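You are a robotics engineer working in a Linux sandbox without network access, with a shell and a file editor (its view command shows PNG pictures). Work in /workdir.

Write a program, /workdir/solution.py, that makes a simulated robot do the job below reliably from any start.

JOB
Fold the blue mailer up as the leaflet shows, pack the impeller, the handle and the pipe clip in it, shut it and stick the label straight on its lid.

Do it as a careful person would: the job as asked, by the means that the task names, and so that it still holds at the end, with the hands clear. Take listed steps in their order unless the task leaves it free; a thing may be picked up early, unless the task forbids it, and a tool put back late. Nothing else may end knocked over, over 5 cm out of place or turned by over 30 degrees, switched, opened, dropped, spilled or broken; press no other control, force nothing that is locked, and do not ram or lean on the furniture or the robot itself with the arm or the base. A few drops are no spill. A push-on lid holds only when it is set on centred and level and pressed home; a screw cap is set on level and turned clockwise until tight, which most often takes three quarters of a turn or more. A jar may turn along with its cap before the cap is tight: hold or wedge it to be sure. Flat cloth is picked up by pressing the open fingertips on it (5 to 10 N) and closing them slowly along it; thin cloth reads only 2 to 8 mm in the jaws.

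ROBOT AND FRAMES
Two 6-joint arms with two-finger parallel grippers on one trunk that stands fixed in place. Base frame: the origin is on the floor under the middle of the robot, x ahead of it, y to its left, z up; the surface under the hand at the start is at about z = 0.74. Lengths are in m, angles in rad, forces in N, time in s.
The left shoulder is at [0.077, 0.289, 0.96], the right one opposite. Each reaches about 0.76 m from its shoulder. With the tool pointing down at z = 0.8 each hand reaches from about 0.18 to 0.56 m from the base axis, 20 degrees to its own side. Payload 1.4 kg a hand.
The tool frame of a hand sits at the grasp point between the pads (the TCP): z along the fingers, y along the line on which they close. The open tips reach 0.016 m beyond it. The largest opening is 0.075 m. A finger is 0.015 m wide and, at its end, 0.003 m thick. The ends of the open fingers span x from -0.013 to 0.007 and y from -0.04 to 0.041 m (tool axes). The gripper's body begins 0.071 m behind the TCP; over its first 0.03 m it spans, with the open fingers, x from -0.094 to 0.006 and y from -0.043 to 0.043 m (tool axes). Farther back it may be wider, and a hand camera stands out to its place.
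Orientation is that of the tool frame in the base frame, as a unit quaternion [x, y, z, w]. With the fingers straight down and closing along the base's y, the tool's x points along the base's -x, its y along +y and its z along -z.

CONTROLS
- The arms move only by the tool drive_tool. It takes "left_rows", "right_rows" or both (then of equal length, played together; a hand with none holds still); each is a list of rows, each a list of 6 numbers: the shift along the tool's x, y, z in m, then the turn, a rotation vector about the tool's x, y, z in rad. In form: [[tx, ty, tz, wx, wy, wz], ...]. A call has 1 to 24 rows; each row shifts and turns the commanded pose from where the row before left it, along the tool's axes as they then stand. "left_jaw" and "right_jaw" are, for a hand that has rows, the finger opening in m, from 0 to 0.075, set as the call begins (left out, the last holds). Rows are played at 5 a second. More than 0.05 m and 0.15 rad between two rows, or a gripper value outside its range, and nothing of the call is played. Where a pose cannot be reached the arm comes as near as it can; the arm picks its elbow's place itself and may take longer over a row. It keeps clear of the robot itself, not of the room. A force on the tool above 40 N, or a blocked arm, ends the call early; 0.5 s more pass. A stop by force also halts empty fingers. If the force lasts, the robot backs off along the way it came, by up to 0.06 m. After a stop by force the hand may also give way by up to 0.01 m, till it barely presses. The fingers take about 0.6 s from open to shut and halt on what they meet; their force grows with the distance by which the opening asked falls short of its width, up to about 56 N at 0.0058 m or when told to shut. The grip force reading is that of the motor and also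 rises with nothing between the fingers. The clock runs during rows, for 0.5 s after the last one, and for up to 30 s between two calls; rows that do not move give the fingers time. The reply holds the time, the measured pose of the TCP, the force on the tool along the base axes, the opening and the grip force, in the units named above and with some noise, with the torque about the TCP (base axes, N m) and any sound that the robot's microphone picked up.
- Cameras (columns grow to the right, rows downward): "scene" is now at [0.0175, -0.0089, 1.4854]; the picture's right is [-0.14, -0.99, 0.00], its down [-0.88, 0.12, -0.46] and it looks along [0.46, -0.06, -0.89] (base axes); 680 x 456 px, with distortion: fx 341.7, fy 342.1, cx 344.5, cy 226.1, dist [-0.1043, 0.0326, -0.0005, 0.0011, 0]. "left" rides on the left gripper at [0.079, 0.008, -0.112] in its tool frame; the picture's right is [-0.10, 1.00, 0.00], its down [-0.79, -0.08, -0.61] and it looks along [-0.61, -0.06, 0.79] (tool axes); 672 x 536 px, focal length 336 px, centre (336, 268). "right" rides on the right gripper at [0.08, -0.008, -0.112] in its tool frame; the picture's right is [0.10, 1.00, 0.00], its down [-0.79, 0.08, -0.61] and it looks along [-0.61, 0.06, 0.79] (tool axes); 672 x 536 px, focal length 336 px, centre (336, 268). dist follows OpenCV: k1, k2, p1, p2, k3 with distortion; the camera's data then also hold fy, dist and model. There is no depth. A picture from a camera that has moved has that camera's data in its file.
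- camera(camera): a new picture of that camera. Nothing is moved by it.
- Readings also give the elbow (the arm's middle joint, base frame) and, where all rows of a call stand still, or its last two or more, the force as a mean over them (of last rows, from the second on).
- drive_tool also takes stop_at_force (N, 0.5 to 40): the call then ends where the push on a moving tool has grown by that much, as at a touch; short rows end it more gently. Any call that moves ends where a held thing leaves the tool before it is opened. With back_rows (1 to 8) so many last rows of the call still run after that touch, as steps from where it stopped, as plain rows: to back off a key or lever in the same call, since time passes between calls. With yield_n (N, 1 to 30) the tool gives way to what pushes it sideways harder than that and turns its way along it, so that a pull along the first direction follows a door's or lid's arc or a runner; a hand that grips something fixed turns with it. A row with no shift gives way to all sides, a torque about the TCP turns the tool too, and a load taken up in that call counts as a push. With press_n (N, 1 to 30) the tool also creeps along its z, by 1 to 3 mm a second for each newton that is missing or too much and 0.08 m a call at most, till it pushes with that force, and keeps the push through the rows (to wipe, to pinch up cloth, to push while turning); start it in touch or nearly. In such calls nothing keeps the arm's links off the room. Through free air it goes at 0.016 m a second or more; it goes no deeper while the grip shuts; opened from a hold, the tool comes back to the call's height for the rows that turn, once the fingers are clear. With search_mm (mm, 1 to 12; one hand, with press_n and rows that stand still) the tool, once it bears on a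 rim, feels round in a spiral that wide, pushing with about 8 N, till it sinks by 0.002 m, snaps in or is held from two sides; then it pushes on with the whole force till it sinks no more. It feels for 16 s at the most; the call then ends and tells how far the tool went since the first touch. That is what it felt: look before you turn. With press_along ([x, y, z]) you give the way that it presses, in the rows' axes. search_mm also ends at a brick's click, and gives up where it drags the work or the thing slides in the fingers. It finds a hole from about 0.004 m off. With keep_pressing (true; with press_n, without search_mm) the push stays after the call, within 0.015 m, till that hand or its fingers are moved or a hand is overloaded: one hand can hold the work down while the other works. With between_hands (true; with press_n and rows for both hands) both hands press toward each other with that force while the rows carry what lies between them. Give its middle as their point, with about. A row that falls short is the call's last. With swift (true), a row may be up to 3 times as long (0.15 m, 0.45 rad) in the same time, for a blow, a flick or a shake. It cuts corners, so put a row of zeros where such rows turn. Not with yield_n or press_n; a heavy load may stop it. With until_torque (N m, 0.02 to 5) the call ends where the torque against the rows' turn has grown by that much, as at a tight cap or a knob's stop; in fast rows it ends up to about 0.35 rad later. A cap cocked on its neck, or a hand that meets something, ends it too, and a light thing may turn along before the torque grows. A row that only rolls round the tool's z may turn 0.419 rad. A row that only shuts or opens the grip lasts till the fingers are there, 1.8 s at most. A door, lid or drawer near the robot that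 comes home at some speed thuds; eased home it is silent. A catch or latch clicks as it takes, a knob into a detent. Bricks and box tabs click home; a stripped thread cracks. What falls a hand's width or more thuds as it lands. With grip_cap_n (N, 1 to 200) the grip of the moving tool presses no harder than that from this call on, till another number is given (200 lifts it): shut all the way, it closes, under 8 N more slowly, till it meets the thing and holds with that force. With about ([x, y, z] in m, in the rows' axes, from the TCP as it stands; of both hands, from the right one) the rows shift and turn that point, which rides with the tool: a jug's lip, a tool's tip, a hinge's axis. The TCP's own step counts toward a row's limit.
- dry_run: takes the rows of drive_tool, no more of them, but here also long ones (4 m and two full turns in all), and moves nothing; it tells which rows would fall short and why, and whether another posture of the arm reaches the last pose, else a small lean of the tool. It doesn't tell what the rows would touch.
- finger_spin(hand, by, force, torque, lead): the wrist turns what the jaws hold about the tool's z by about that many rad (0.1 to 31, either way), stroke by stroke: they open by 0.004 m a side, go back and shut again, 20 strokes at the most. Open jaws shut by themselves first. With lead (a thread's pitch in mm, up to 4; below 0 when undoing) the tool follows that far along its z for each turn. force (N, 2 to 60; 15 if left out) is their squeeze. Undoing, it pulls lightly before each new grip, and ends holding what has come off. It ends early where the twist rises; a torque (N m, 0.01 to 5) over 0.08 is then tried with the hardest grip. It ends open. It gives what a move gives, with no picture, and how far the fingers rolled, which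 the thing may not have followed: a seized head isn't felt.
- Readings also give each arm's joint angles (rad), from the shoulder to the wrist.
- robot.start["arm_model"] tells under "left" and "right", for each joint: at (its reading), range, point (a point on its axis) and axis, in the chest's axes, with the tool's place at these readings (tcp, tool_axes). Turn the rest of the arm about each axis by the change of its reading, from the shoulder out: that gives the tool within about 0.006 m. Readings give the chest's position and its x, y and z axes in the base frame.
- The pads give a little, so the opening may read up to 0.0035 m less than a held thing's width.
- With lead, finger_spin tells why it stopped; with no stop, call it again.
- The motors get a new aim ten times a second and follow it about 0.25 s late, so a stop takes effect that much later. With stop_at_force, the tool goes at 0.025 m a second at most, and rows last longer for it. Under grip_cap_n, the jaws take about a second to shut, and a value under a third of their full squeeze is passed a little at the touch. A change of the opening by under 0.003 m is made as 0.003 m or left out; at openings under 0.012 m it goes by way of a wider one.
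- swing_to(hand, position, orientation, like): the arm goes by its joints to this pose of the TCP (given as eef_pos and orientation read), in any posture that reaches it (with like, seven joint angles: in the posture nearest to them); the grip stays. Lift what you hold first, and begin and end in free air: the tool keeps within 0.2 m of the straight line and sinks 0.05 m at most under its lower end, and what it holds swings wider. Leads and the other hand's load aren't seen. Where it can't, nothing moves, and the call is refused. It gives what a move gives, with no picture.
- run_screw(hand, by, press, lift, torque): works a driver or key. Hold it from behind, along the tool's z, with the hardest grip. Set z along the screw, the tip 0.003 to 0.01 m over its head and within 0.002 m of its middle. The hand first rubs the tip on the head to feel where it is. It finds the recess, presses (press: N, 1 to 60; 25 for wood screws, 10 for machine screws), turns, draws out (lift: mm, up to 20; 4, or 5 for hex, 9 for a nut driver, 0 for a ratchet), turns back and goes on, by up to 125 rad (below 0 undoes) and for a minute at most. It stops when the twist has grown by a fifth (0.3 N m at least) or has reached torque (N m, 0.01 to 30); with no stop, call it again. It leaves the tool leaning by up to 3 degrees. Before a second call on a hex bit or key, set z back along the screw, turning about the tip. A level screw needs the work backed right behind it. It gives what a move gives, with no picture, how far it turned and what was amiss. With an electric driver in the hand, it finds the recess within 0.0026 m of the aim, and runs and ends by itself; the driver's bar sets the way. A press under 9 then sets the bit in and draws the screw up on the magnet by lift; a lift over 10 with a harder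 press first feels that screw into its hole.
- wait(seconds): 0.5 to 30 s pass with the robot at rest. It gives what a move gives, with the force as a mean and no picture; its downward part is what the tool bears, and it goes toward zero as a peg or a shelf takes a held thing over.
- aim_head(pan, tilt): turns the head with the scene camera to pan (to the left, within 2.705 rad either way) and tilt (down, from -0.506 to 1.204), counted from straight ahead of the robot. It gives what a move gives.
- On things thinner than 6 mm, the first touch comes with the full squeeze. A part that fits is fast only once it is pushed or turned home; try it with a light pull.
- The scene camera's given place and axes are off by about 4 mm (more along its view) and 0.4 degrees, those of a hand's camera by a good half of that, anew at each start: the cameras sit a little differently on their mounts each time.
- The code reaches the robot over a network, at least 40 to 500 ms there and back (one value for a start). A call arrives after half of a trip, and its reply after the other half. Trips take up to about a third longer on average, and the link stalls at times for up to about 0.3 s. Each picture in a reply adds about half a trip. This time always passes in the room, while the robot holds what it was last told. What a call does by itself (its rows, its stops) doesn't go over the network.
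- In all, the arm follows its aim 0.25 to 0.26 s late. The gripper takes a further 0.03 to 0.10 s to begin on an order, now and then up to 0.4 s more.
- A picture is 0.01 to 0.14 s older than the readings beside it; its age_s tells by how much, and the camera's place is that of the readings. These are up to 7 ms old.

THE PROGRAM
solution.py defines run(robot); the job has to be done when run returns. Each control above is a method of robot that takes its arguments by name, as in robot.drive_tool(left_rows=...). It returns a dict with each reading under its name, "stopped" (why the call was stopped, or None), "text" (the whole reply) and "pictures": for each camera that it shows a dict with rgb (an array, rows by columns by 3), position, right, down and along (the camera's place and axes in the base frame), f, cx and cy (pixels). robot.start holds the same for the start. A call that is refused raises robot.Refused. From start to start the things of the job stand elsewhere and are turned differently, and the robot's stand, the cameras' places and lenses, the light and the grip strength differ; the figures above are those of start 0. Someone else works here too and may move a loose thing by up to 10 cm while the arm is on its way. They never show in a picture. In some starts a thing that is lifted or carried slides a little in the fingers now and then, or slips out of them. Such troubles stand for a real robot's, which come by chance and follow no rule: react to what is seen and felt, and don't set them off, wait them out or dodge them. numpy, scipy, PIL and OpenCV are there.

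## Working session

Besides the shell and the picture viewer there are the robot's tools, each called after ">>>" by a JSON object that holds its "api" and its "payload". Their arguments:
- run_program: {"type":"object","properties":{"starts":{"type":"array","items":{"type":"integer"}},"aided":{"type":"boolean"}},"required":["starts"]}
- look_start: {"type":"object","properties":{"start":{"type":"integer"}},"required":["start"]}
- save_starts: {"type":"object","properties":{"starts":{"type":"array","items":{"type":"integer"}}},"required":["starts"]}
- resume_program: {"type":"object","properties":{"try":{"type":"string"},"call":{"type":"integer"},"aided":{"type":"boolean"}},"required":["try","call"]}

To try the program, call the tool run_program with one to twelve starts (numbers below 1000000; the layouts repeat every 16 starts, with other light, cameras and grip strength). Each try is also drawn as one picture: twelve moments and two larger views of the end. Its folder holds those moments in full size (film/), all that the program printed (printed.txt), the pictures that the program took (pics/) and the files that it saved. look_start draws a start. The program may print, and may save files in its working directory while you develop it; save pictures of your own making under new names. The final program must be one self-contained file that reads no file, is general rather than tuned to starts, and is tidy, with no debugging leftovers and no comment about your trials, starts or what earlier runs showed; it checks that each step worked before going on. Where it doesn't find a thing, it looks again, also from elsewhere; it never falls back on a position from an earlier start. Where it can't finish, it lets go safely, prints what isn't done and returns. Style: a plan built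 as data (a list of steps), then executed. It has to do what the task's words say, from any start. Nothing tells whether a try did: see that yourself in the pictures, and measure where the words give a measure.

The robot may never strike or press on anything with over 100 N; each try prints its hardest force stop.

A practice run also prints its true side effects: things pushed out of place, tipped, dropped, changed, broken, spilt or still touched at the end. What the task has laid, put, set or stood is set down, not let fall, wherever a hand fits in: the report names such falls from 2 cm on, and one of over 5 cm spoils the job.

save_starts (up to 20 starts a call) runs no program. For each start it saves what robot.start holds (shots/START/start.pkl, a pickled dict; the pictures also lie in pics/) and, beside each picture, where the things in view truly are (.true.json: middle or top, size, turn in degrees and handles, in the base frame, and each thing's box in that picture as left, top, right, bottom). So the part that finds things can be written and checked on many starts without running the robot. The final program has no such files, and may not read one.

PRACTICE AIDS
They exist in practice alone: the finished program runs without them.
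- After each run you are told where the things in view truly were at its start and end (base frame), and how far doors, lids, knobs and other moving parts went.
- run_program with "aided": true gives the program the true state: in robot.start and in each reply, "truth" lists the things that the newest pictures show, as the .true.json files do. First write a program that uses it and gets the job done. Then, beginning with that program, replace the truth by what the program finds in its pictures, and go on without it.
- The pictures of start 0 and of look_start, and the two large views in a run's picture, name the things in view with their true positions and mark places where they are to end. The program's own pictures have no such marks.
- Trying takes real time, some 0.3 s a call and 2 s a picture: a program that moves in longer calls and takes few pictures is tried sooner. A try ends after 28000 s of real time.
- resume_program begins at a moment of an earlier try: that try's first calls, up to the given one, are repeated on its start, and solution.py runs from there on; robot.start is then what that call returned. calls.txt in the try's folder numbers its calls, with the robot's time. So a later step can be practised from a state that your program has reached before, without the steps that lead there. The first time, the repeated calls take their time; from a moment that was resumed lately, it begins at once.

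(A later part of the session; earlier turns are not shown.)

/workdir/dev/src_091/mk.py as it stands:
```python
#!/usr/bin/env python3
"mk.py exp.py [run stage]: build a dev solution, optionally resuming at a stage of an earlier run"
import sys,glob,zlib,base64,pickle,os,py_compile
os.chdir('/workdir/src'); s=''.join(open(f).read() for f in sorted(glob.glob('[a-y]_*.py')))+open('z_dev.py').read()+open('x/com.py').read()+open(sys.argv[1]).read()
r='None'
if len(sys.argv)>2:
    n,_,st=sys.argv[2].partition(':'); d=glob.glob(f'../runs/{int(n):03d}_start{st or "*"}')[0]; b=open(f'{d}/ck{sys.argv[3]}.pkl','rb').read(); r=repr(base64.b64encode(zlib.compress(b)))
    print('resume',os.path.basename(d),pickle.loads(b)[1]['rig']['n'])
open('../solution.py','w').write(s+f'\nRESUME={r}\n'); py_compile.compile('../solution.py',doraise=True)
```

```bash
cd /workdir/src; cat j_plan.py h_shut.py z_dev.py mk.py; cat x/all.py x/com.py; ls x; ls /workdir /workdir/runs | head -30
```

```text
# ---------------------------------------------------------------- the plan

def find_mailer(rig):
    """Search the flat blank all over the table."""
    for pan in (0, -0.25, 0.25):
        rig.call("aim_head", pan=pan, tilt=1.08)
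        fit = rig.mailer.relocate(rig.picture("scene"), np.arange(0.22, 0.66, 0.06), np.arange(-0.32, 0.2, 0.06), range(0, 360, 30))
        if fit > 0.85 and rig.mailer.update(rig.picture("scene"))[1].sum() > 100:
            return
    raise Trouble("the mailer is nowhere to be seen")


def find_label(rig):
    """Look for the label with the head's camera, then with the right hand's from several places."""
    if rig.label.search(rig.picture("scene"), (0.38, -0.38), 0.23):
        return
    for x, y in ((0.36, -0.42), (0.36, -0.28), (0.26, -0.36)):
        rig.travel("right", pose((x, y, 0.98), aim("right", 0, 0)), jaw=75)
        if rig.label.search(rig.picture("right"), (x + 0.1, y), (0.2, 0.16)):
            return park(rig, "right")
    raise Trouble("the label is nowhere to be seen")


def look_round(rig):
    for hand in HANDS:
        park(rig, hand)
    find_mailer(rig)
    find_label(rig)
    for part in rig.parts.values():
        find_part(rig, part)
    rig.show(f"found {rig.label.score:.2f} {[round(float(p.score),2) for p in rig.parts.values()]}")


def step_back(rig):
    for hand in HANDS:
        park(rig, hand)
    rig.look("scene")
    rig.show("back")


def left_of_feeder(rig, least, gap):
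    """The nearest y, from least on, that is a gap left of the feeder."""
    corners = np.c_[oblong(OVERHANG, OVERHANG + 120, 60), np.zeros(4)] * MM
    return max(least, carry(rig.label.pose, corners)[:, 1].max() + gap)


def lay_out(rig):
    """Square the flat blank to the robot, near enough for both hands."""
    if rig.mailer.angle("back") < 12:
        shove(rig, 0.325, left_of_feeder(rig, 0.02, 0.26), 0)


def move_on(rig):
    """Make room in front of the blank."""
    if rig.mailer.angle("front") < 40:
        shove(rig, 0.42, left_of_feeder(rig, 0.075, 0.26), 0, (14, 4))


def fetch(rig):
    """Bring the mailer back if it has strayed from its place: by a wall, if one stands free."""
    if rig.home is None or rig.is_home(28, 9):
        return
    if rig.mailer.angle("front") < 40 or rig.mailer.angle("lid") > 30:
        return shove(rig, *rig.home, (18, 6))
    hand = "left" if rig.mailer.x[1] + rig.home[1] > 0.2 else "right"
    take, leave = (grip_wall, let_wall_go) if rig.mailer.angle("tuck") > 35 else (hold_front, let_front_go)
    park(rig, OTHER[hand])
    rig.travel(hand, rig.spot(hand, -70, 150, 170, 80, 15, 10), jaw=40)
    take(rig, hand)
    carry_box(rig, hand, *rig.home)
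    leave(rig, hand)
    park(rig, hand)


def make_way(rig):
    """Make room for the right hand between the blank and the feeder."""
    carry_box(rig, "left", 0.41, min(0.23, left_of_feeder(rig, 0.2, 0.385)))


def turn_to_shut(rig):
    """Turn the box so that both hands reach its lid, clear of the feeder."""
    carry_box(rig, "right", 0.395, left_of_feeder(rig, 0.02, 0.28), 30)


PLAN = [
    ("finding the things", [(look_round,)]),
    *[(f"putting the {name} aside", [(clear_away, name)]) for name in HANDLING],
    ("raising the back wall", [
        (step_back,), (lay_out,), (prise_wing, "left"), (lift_back, "left"), (raise_back, "left")]),
    ("flattening the lid's wing", [(flatten_wing, "left")]),
    ("folding the left side wall", [
        (step_back,), (move_on,), (raise_front, "right"), (hold_front, "right"), (right_back, "left"),
        (fold_ear, "left", "back"), (fold_ear, "left", "front"), (lift_wall, "left", 137, 18), (right_back, "left"),
        (right_front, "right"), (curl_wall, "left"), (wipe_wall, "left"), (lock_wall, "left")]),
    ("folding the right side wall", [
        (hold_wall, "left"), (let_front_go, "right"), (make_way,),
        (fold_ear, "right", "back"), (fold_ear, "right", "front"), (lift_wall, "right", 90, 15),
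        (curl_wall, "right"), (wipe_wall, "right"), (lock_wall, "right")]),
    ("setting the box ready", [
        (let_wall_go, "right"), (park, "right"), (hold_wall, "left"), (carry_box, "left", 0.425, 0.06),
        (let_wall_go, "left"), (step_back,)]),
    *[(f"packing the {name}", [(pack, name)]) for name in HANDLING],
    ("folding the tuck flap and the right wing", [
        (fetch,), (grip_wall, "left"), (fold_tuck, "right"), (fold_wing, "right"), (let_wall_go, "left")]),
    ("folding the left wing", [
        (grip_wall, "right"), (fold_wing, "left"), (park, "left"), (turn_to_shut,), (let_wall_go, "right")]),
    ("shutting the lid", [(pin_box, "right"), (shut_lid, "left"), (unpin_box, "right")]),
    ("laying the label on the lid", [(take_label,), (lay_label,)]),
    ("pressing the label down", [(press_label,)]),
]
TRIES = 4


# ---------------------------------------------------------------- carrying it out

def withdraw(rig, hand):
    """Put back the part that a hand holds, open it and draw it out the way its fingers point."""
    arm = rig.arms[hand]
    if hand == "left" and rig.taken_from is not None and arm.jaw > 5 * MM:
        height = max(90, (arm.tip[2, 3] - TABLE) / MM)
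        rig.move(hand, [pose((*place[:2, 3], TABLE + height * MM), place[:3, :3]) for place in (arm.tip, rig.taken_from)])
        set_down(rig, rig.taken_from)
    if arm.tip[2, 3] < 1.0 and not (hand == "right" and rig.pinch):
        rig.move(hand, arm.tip, jaw=np.clip(arm.jaw / MM + 10, 25, 75), grip_cap_n=200, rest=4)
        rig.move(hand, arm.goal @ pose((0, 0, -0.07)), step=10)
        rig.move(hand, pose((*arm.goal[:2, 3], max(0.97, arm.goal[2, 3])), arm.goal[:3, :3]))


def stand_clear(rig):
    """Let go safely and take both hands out of the way, the one that holds the mailer last."""
    hands = sorted(HANDS, key=lambda hand: hand == rig.mailer.holder)
    rig.mailer.ride(None)
    for action, hand in product((withdraw, park), hands):
        with suppress(Trouble):
            action(rig, hand)
    rig.taken_from = None


def take_stock(rig):
    """See afresh where the mailer is and how its panels stand."""
    mailer = rig.mailer
    for name in CREASES:
        if name not in mailer.settled:
            mailer.expect(name, settles(mailer.angle(name)) if mailer.angle(name) > 100 else mailer.angle(name), 6)
    rig.find_again()
    for hand in rig.free_hands if mailer.angle("back") > 12 else ():
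        with suppress(Trouble):
            rig.travel(hand, rig.spot(hand, -20, 170, 215, 80, 5, -15), jaw=75)
            rig.look(hand)
            park(rig, hand)
    rig.show("stock "+" ".join(f"{short(n)}{mailer.angle(n):.0f}/{rig.fresh.get(n,'?')}" for n in CREASES))


def carry_out(rig, plan):
    """Do the stages in turn. After a trouble, let go, look and take the stage up again."""
    for done, (purpose, steps) in enumerate(plan):
        for attempt in range(TRIES):
            try:
                if attempt and done:
                    take_stock(rig)
                    fetch(rig)
                for step, *arguments in steps:
                    step(rig, *arguments)
                break
            except Trouble as trouble:
                print(f"Trouble in {purpose}: {trouble}.")
                stand_clear(rig)
        else:
            return print("Not done: " + "; ".join(purpose for purpose, _ in plan[done:]) + ".")
    print("The mailer is folded, packed, shut and labelled.")
# ---------------------------------------------------------------- shutting

def grip_wall(rig, hand):
    """Hold the box by the front end of a side wall."""
    def place(up):
        return rig.spot(hand, -25 - up / 4, 85, 49 + up, 0, 42, -1)

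    arm = rig.arms[hand]
    rig.move(hand, [beside(rig, hand, place(90), 0, 40, 0), place(50)], jaw=36, settle=1)
    rig.look(hand)
    rig.move(hand, [place(30), place(0)], step=10, settle=2)
    rig.move(hand, place(0), jaw=7, rest=5)
    rig.show("wall gripped", hand)
    if arm.jaw < 8 * MM or arm.squeeze < 10:
        raise Trouble(f"the {hand} hand has missed the side wall")
    bear_down(rig, hand, 6)
    rig.mailer.shaken(2, 1)
    rig.look(hand)
    rig.mailer.ride(hand)


def fold_tuck(rig, hand):
    """Swing the tuck flap level in a pinch."""
    s = SIGN[hand]
    grip = pose(np.array([270, s * 48, 0]) * MM, about("y", 90) @ aim(hand, 90, 55))

    def place(tuck, lid, back=0):
        return rig.mailer.posed("tuck", tuck, lid) @ grip @ pose((0, 0, -back * MM))

    def now(back):
        return place(rig.mailer.angle("tuck"), rig.mailer.angle("lid"), back)

    if rig.mailer.angle("tuck") > 35:
        return
    rig.move(hand, [now(110), now(55)], jaw=40, settle=1)
    rig.look(hand)
    rig.move(hand, now(0), step=10, settle=1)
    rig.move(hand, now(0), jaw=0, rest=5)
    rig.move(hand, [place(a, -a / 20) for a in range(10, 101, 9)], force=-UP, swing=5)
    rig.call("camera", camera=hand); rig.show("level", hand)
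    rig.wait(5)
    rig.move(hand, [place(a, -2) for a in (85, 70, 55)], swing=5)
    rig.move(hand, place(55, -2), jaw=30, rest=3)
    rig.move(hand, place(55, -2, 70), step=12)
    rig.move(hand, rig.spot(hand, 0, 170, 200, 45, 20, 20))
    rig.mailer.expect("lid", 0, 6)
    kept = rig.measure("tuck", settles(96), -5, 115, hand, "scene")
    if kept is not None and kept < 35:
        raise Trouble("the tuck flap hasn't taken its fold")


def fold_wing(rig, hand):
    """Swing a lid wing under the tuck flap, until it rests square to the lid. A wing that is nearly there only needs a nudge."""
    def attitude(b):
        return np.interp(b, [30, 110], [0, -25]), np.interp(b, [30, 110], [14, 0]), 66

    arc = Arc(rig, hand, hand + " wing", 171, SIGN[hand] * 125, 6, attitude)
    top, nudge, kept = 156, False, rig.mailer.angle(arc.name)
    if kept > 88.5:
        return
    for _ in range(5):
        start, nudge = min(60, kept - 18), 66 < kept < 84 and not nudge
        rig.move(hand, [beside(rig, hand, arc.place(start), 0, out, up) for out, up in ((70, 40), (48, 12))], jaw=0, settle=1)
        rig.look(hand)
        rig.move(hand, arc.place(start), step=10, settle=1)
        reached = arc.follow(start, 97 if nudge else top)
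        rig.wait(1 if nudge else 6)
        arc.back_to(reached, 65)
        rig.picture(hand); rig.show("  backed", hand)
        rig.move(hand, [arc.place(50, 30), rig.spot(hand, -10, 125, 215, 90, 5, -15)])
        rig.mailer.shaken(2, 1)
        rig.mailer.expect("lid", rig.mailer.angle("lid"), 5)
        likely = 92 if nudge else settles(reached)
        kept = rig.measure(arc.name, likely, -12, 110, hand, "scene") or likely
        if kept > 88.5:
            return
        if nudge or kept >= 84:
            top = min(168, top + 7)
    raise Trouble(f"the {arc.name} springs back to {kept:.0f} degrees")


def on_ridge(rig, hand, out, up):
    """The pose that has one fingertip on a side wall's ridge and the other against the wall."""
    return rig.spot(hand, -out / 3, 89 + out, 63 + up, 0, 28, np.interp(out, (32, 75), (70, 50)))


def pin_box(rig, hand):
    """Hold the box down by the outer edge of a side wall, where the fingers are clear of the lid's wing."""
    rig.travel(hand, on_ridge(rig, hand, 75, 70), jaw=18)
    rig.move(hand, on_ridge(rig, hand, 32, 12), settle=1)
    rig.look(hand)
    rig.move(hand, on_ridge(rig, hand, 8, 7), step=8, settle=2)
    rig.move(hand, on_ridge(rig, hand, -4, 7), step=3, settle=1)
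    rig.call("camera", camera=hand); rig.show("near", hand)
    rig.move(hand, [on_ridge(rig, hand, -5, 0)] * 3, step=3, force=np.outer((3, 7, 11), -UP), rest=4)
    rig.mailer.shaken(3, 1.5)
    rig.look(hand)
    rig.show("pinned", hand)
    if rig.where(hand)[2] < 52:
        raise Trouble("the fingers have slipped off the side wall")


def unpin_box(rig, hand):
    rig.move(hand, [rig.arms[hand].goal, on_ridge(rig, hand, 3, 12)], step=4, force=[-3 * UP, (0, 0, 0)])
    rig.move(hand, on_ridge(rig, hand, 75, 70), step=15)
    rig.mailer.shaken(3, 1.5)
    park(rig, hand)


def roof(rig, lid, tuck):
    """The fingertips' places on the tuck flap and on the lid, with these two creases at these angles."""
    return (carry(rig.mailer.posed("tuck", tuck, lid), np.array([278, 0, -1.5]) * MM),
            carry(rig.mailer.posed("lid", lid), np.array([186, 0, -1.5]) * MM))


def is_shut(rig):
    return rig.mailer.angle("lid") > 85


def shut_lid(rig, hand):
    """With a finger on the lid and one on the tuck flap, fold the flap under and lead it in behind the front wall."""
    arm, shift = rig.arms[hand], np.zeros(3)

    def place(tip, pitch, beside):
        return pose(tip + rig.along(cos(pitch), 0, sin(pitch)) * beside * MM,
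                    rig.mailer.frame[:3, :3] @ aim(hand, 90, 25, -pitch))

    def astride_roof(lid, tuck, jaw=None):
        near, far = roof(rig, lid, tuck)
        span = np.linalg.norm(far - near)
        jaw = jaw or span / MM
        return place(near, max(-24, np.arcsin((far - near)[2] / span) / DEG), jaw / 2), jaw

    def lead(target, jaw, force):
        rig.move(hand, pose(shift) @ target, step=5, swing=4, jaw=jaw, force=-force * UP)
        shift[:] = np.clip(shift + 0.5 * (target - arm.tip)[:3, 3], -0.012, 0.012)

    def see(lid, tuck):
        rig.mailer.shaken(1.5, 0.7)
        rig.mailer.expect("lid", lid, 5)
        rig.mailer.expect("tuck", tuck, 7)
        rig.mailer.update(rig.picture(OTHER[hand]))
        rig.show(f"roof {lid} {tuck} seen {rig.mailer.angle('lid'):.0f} {rig.mailer.angle('tuck'):.0f}+-{rig.mailer.doubt('tuck'):.1f} {shift*1e3}", hand)
        return rig.mailer.angle("tuck")

    def start():
        return astride_roof(rig.mailer.angle("lid"), rig.mailer.angle("tuck"), 72)[0]

    if is_shut(rig):
        return
    rig.move(hand, [beside(rig, hand, start(), 0, 60, 50), raised(start(), 35)], jaw=72, settle=1)
    rig.look(hand)
    rig.move(hand, raised(start(), 8), settle=2)
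    low = np.clip(rig.mailer.angle("lid"), 18, 40)
    for lid, tuck in np.linspace((rig.mailer.angle("lid"), rig.mailer.angle("tuck")), (low, 100), 5)[1:]:
        lead(*astride_roof(lid, tuck, 72), tuck / 40)
        rig.picture("right"); rig.show(f"lead {lid:.0f} {tuck:.0f} {shift*1e3}", hand)
    for tuck in (104, 114, 125):
        lead(*astride_roof(low, tuck), 2.5)
        rig.picture("right"); rig.show(f"close {tuck} {shift*1e3}", hand)
    way = [(lid, *astride_roof(lid, 125)) for lid in (27, 36, 44, 51, 58, 64) if lid > low]
    down = [(place(roof(rig, lid, 90)[1], pitch, -jaw / 2), jaw) for lid, pitch, jaw in
            ((68, 18, 46), (73, 8, 60), (80, 5, 74), (87, 5, 74), (94, 5, 74), (94, 5, 74))]
    jaw = way[0][2]
    for lid, target, _ in way:
        lead(target, jaw, 2)
        if see(lid, 125) < 118 and lid < 50:
            jaw -= 5
    for target, jaw in down:
        lead(target, jaw, 3.5)
        rig.picture("right"); rig.show(f"down {shift*1e3}", hand)
    rig.wait(8)
    rig.move(hand, [raised(arm.tip, 20), raised(arm.tip, 90)], step=8)
    park(rig, hand)
    rig.mailer.expect("tuck", 90, 10)
    rig.mailer.expect("lid", 90, 4)
    rig.mailer.shaken(2, 1)
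    rig.mailer.update(rig.picture(OTHER[hand]))
    rig.show(f"shut {rig.mailer.angle('lid'):.0f} {rig.mailer.angle('tuck'):.0f}")
    if not is_shut(rig):
        raise Trouble("the lid doesn't stay shut")
# ---- dev harness
import pickle, traceback, zlib, base64, time
import builtins
LOG=open('log.txt','w')
def print(*a):
    builtins.print(*a,file=LOG,flush=True)
    if MOCK or str(a[0]).startswith(('EXC','END')): builtins.print(*a)
MOCK=False
np.set_printoptions(precision=1, suppress=True, linewidth=200)
TN={'front wall':'front','back wall':'back','lid':'lid','tuck flap':'tuck'}
for _s in HANDS: TN.update({f'{_s} outer wall':f'{_s} outer',f'{_s} wall top':f'{_s} top',f'{_s} inner wall':f'{_s} inner',f'{_s} front ear':f'{_s} front ear',f'{_s} back ear':f'{_s} back ear',f'{_s} lid wing':f'{_s} wing'})
def short(n): return ''.join(w[0] for w in n.split()) if ' ' in n else n
class DevRig(Rig):
    seed=False; clicks=0
    def __init__(s,robot):
        super().__init__(robot); s.truth={}; s.n=0; s.t=0; s.fresh={}; s.note(robot.start)
    def note(s,r):
        s.t=r.get('t',s.t)
        if r.get('truth'): s.fresh={}
        for t in r.get('truth',[]):
            s.truth[t['name']]=t
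            if t['name'][12:] in TN and 'now' in t: s.fresh[TN[t['name'][12:]]]=t['now']
        T={t['name']:t for t in r.get('truth',[])}
        if T and 'blue mailer' not in T and 'blue mailer lid' in T and abs(T['blue mailer lid'].get('now',0)-90)<5 and 'blue mailer front wall' in T:
            c,f=(np.array(T['blue mailer '+n]['centre']) for n in('lid','front wall')); s.truth['blue mailer']=dict(centre=c,yaw=round(np.arctan2(*(c-f)[1::-1])/DEG)-90,tilt=0)
        x=[l for l in r['text'].split('\n') if l and not l.startswith(('left_','right_','chest','head','t:','taken')) and 'joints allow' not in l and 'stops so far' not in l]
        if x or r['stopped']: print('  !!',s.n,str(x)[:170])
    def call(s,control,**a):
        r=super().call(control,**a); s.n+=1; s.note(r)
        if control=='camera': s.pic=r['pictures'][a['camera']]
        return r
    def state(rig): return dict(arms={h:rig.arms[h].__dict__ for h in HANDS},mailer={n:v for n,v in rig.mailer.__dict__.items() if n!='arms'},things={t.name:t.pose for t in (*rig.parts.values(),rig.label)},pinch=getattr(rig,'pinch',None) and rig.pinch.__dict__,rig={n:v for n,v in rig.__dict__.items() if n not in('robot','pic','arms','mailer','parts','label','pinch')})
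    def reseed(s,pos=False):
        m=s.truth['blue mailer']; k=s.mailer
        d=np.r_[m['centre'][:2],(m['yaw']+90)*DEG]-k.x[:3]
        if pos or np.abs(d[:2]).max()>0.012 or abs(d[2])>3*DEG: k.x[:3]+=d; k.shaken(4,1.5)
        for n,a in s.fresh.items(): k.expect(n,a,1.5)
    def picture(s,c,*h):
        if s.seed: s.reseed()
        v=super().picture(c,*h); s.view=None
        pickle.dump((c,s.pic,s.state(),s.fresh),open(f'look{s.n:03d}.pkl','wb'))
        return v
    def look(s,c,*h):
        n=s.n+1
        try: super().look(c,*h)
        finally:
            j,a,k,m=s.odd
            if j>0.012 or a<0.87 or k<0.55*m: print(f'  look{n} {c} {k}/{m} jump {j*1e3:.0f} agree {a:.2f}')
    def measure(s,name,likely,*a):
        r=super().measure(name,likely,*a); s.show(f"  measure {name} likely {likely:.0f} -> {'None' if r is None else '%.1f+-%.1f'%(r,s.mailer.doubt(name))} true {s.fresh.get(name,'?')}"); return r
    def show(s,tag,*hs):
        o=f'{tag} #{s.n} '
        for h in hs: o+=f"{h[0]}:{s.where(h)} F{np.round(s.arms[h].force@s.mailer.frame[:3,:3]).astype(int)} j{s.arms[h].jaw*1000:.1f}/{getattr(s.arms[h],'squeeze',0):.0f} "
        m=s.truth.get('blue mailer')
        b=m and (round(m['centre'][0]*500),round(m['centre'][1]*500),m['yaw'],m['tilt'],*np.round(s.mailer.x[:2]*300))
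        if m and b!=s.__dict__.get('lastbox'): s.lastbox=b; o+=f"box({m['centre'][0]*1000:.0f},{m['centre'][1]*1000:.0f},{m['yaw']+90:.0f}{',t%d'%m['tilt'] if m['tilt'] else ''}) "+f"e({s.mailer.x[0]*1e3-m['centre'][0]*1e3:.0f},{s.mailer.x[1]*1e3-m['centre'][1]*1e3:.0f},{s.mailer.x[2]/DEG-m['yaw']-90:.0f}) "
        said=s.__dict__.setdefault('said',{}); new={n:a for n,a in sorted(s.fresh.items()) if abs(a-said.get(n,0))>1.5}; said.update(new)
        o+=' '.join(f'{short(n)}={a:.0f}' for n,a in new.items())
        print(o)
def restore(st,robot=None):
    rig=DevRig.__new__(DevRig); rig.robot=robot
    rig.arms={h:Arm.__new__(Arm) for h in HANDS}; rig.mailer=Tracker.__new__(Tracker)
    for h in HANDS: rig.arms[h].__dict__.update(st['arms'][h]); rig.arms[h].limits[2,0]=STRAIGHT_ELBOW
    rig.taken_from=rig.pinch=None; rig.mailer.holder=None; rig.mailer.laden={'base'} if st['rig'].get('stage',0)>34 else set(); rig.mailer.settled=set(st['rig'].get('locked',()))|{n for n in CREASES if 'ear' in n and st['mailer']['x'][ANGLE[n]]>80*DEG}; rig.home=(*st['mailer']['x'][:2],st['mailer']['x'][2]/DEG); rig.mailer.__dict__.update(st['mailer'],arms=rig.arms); rig.parts,rig.label=make_parts(),make_label(); rig.__dict__.update(st['rig'])
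    for t in (*rig.parts.values(),rig.label): t.pose=st.get('things',{}).get(t.name)
    if st.get('pinch'): rig.pinch=Pinch.__new__(Pinch); rig.pinch.__dict__.update(st['pinch'])
    rig.mailer.seen_at={h:v if type(v) is tuple else (v,rig.arms[h].load) for h,v in rig.mailer.seen_at.items()}; return rig
class Stop(BaseException): pass
def stop(rig): raise Stop
def run(robot):
    global recover
    k0=0
    if RESUME:
        opts=[(*pickle.loads(zlib.decompress(base64.b64decode(b))),k) for b,k in RESUME]
        k0,st,k=min(opts,key=lambda o:abs(o[1]['rig']['t']-robot.start['t'])); rig=restore(st,robot); k0=k0 if k is None else k
    else: rig=DevRig(robot)
    if type(robot).__name__=='Mock': robot.attach(rig)
    skip=[k0]; rig.stage=k0
    def wrap(k,f):
        def step(rig,*a):
            if k<skip[0]: return
            skip[0]=0; rig.stage=k; rig.step=f.__name__
            print('==',k,f.__name__,*[x for x in a if len(str(x))<12],f'@{rig.n} t={rig.t:.0f}',*[f'{h[0]}-res {(m.sent-m.q-m.load)*1e3}' for h,m in rig.arms.items() if np.abs(m.sent-m.q-m.load).max()>0.042])
            pickle.dump((k,rig.state()),open(f'ck{rig.n}.pkl','wb'))
            try: f(rig,*a)
            except Trouble as e:
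                print('EXC',k,f'@{rig.n}',str(e)[:110],[f.name for f in traceback.extract_tb(e.__traceback__)][1:4]); raise
        return step
    count=iter(range(999)); plan=[(aim,[(wrap(next(count),f),*a) for f,*a in steps]) for aim,steps in DEV]
    try: carry_out(rig,plan)
    except Stop: pass
    except Exception as e: print('EXC',repr(e),[(f.name,f.lineno) for f in traceback.extract_tb(e.__traceback__)][1:])
    print('END',rig.stage,rig.n)
def upto(name,nth=0,extra=()):
    "PLAN cut before the nth step of that name"
    out=[]
    for aim,steps in PLAN:
        for i,(f,*a) in enumerate(steps):
            if f.__name__==name:
                if nth==0: return out+[(aim,steps[:i]+list(extra)+[(stop,)])]
                nth-=1
        out.append((aim,steps))
def _lab(s):
    t=s.truth['label']; m=s.truth['blue mailer']; p=carry(inverse(pose((*m['centre'][:2],TABLE),about('z',m['yaw']+90))),np.array(t['centre']))*1e3
    return f"L{p.round()} yaw{t['yaw']-m['yaw']:.0f} t{t['tilt']} z{t.get('foot_top_z')} f{s.truth.get('label feeder',{}).get('centre')}"
DevRig.lab=_lab
def _part(s,p):
    p=s.parts[p] if type(p) is str else p; s.last=p.name
    t=s.truth[p.name]; c=np.array(t['centre']); m=s.truth['blue mailer']; b=carry(inverse(pose((*m['centre'][:2],TABLE),about('z',m['yaw']+90))),c)*1e3
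    return f"T{(b if abs(b[1])<100 else c*1e3).round()} y{t['yaw']:.0f} t{t['tilt']} "+(f"e{(p.pose[:2,3]-c[:2])*1e3}" if p.pose is not None else '')
DevRig.part=_part
#!/usr/bin/env python3
"mk.py exp.py [run:start:call[:step] ...]: build a dev solution (FULL=1: with the debug pictures), optionally resuming; mk.py clean: the final program"
import sys,glob,zlib,base64,pickle,os,py_compile
os.chdir('/workdir/src'); sys.path.insert(0,'.'); from strip import source
if sys.argv[1]=='clean':
    open('../solution.py','w').write(source('clean')); py_compile.compile('../solution.py',doraise=True); sys.exit()
s=source('full' if os.environ.get('FULL') else 'lean')+open('z_dev.py').read()+open('x/com.py').read()+open(sys.argv[1]).read()
r=[]
for a in sys.argv[2:]:
    n,st,call,*k=a.split(':'); d=f'../runs/{int(n):03d}_start{st}'; b=open(f'{d}/ck{call}.pkl','rb').read(); r.append((base64.b64encode(zlib.compress(b)),int(k[0]) if k else None))
    print('resume',os.path.basename(d),pickle.loads(b)[1]['rig']['n'],'step',pickle.loads(b)[0])
open('../solution.py','w').write(s+f'\nRESUME={r!r}\n'); py_compile.compile('../solution.py',doraise=True)
DEV=PLAN

DevRig.hts=lambda s:' '.join(f"{n}{(s.truth.get('blue mailer'+(' '+k if k else ''),{}).get('centre',[0,0,0.74])[2]-0.74)*1e3:.0f}" for n,k in(('li','left inner wall'),('lo','left outer wall'),('b',''),('ro','right outer wall'),('ri','right inner wall')))
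all.py
com.py
l1.py
l2.py
l3.py
look.py
p1.py
p2.py
s1.py
t.py
x1.py
x2.py
x3.py
x4.py
x5.py
x6.py
x7.py
x8.py
/workdir:
__pycache__
dev
pics
runs
shots
solution.py
src
start0

/workdir/runs:
002_start0
003_start0
004_start0
005_start0
006_start0
007_start0
008_start0
009_start0
010_start0
011_start0
012_start0
013_start0
014_start5
015_start0
016_start0
017_start14
018_start11
019_start11
020_start11
```

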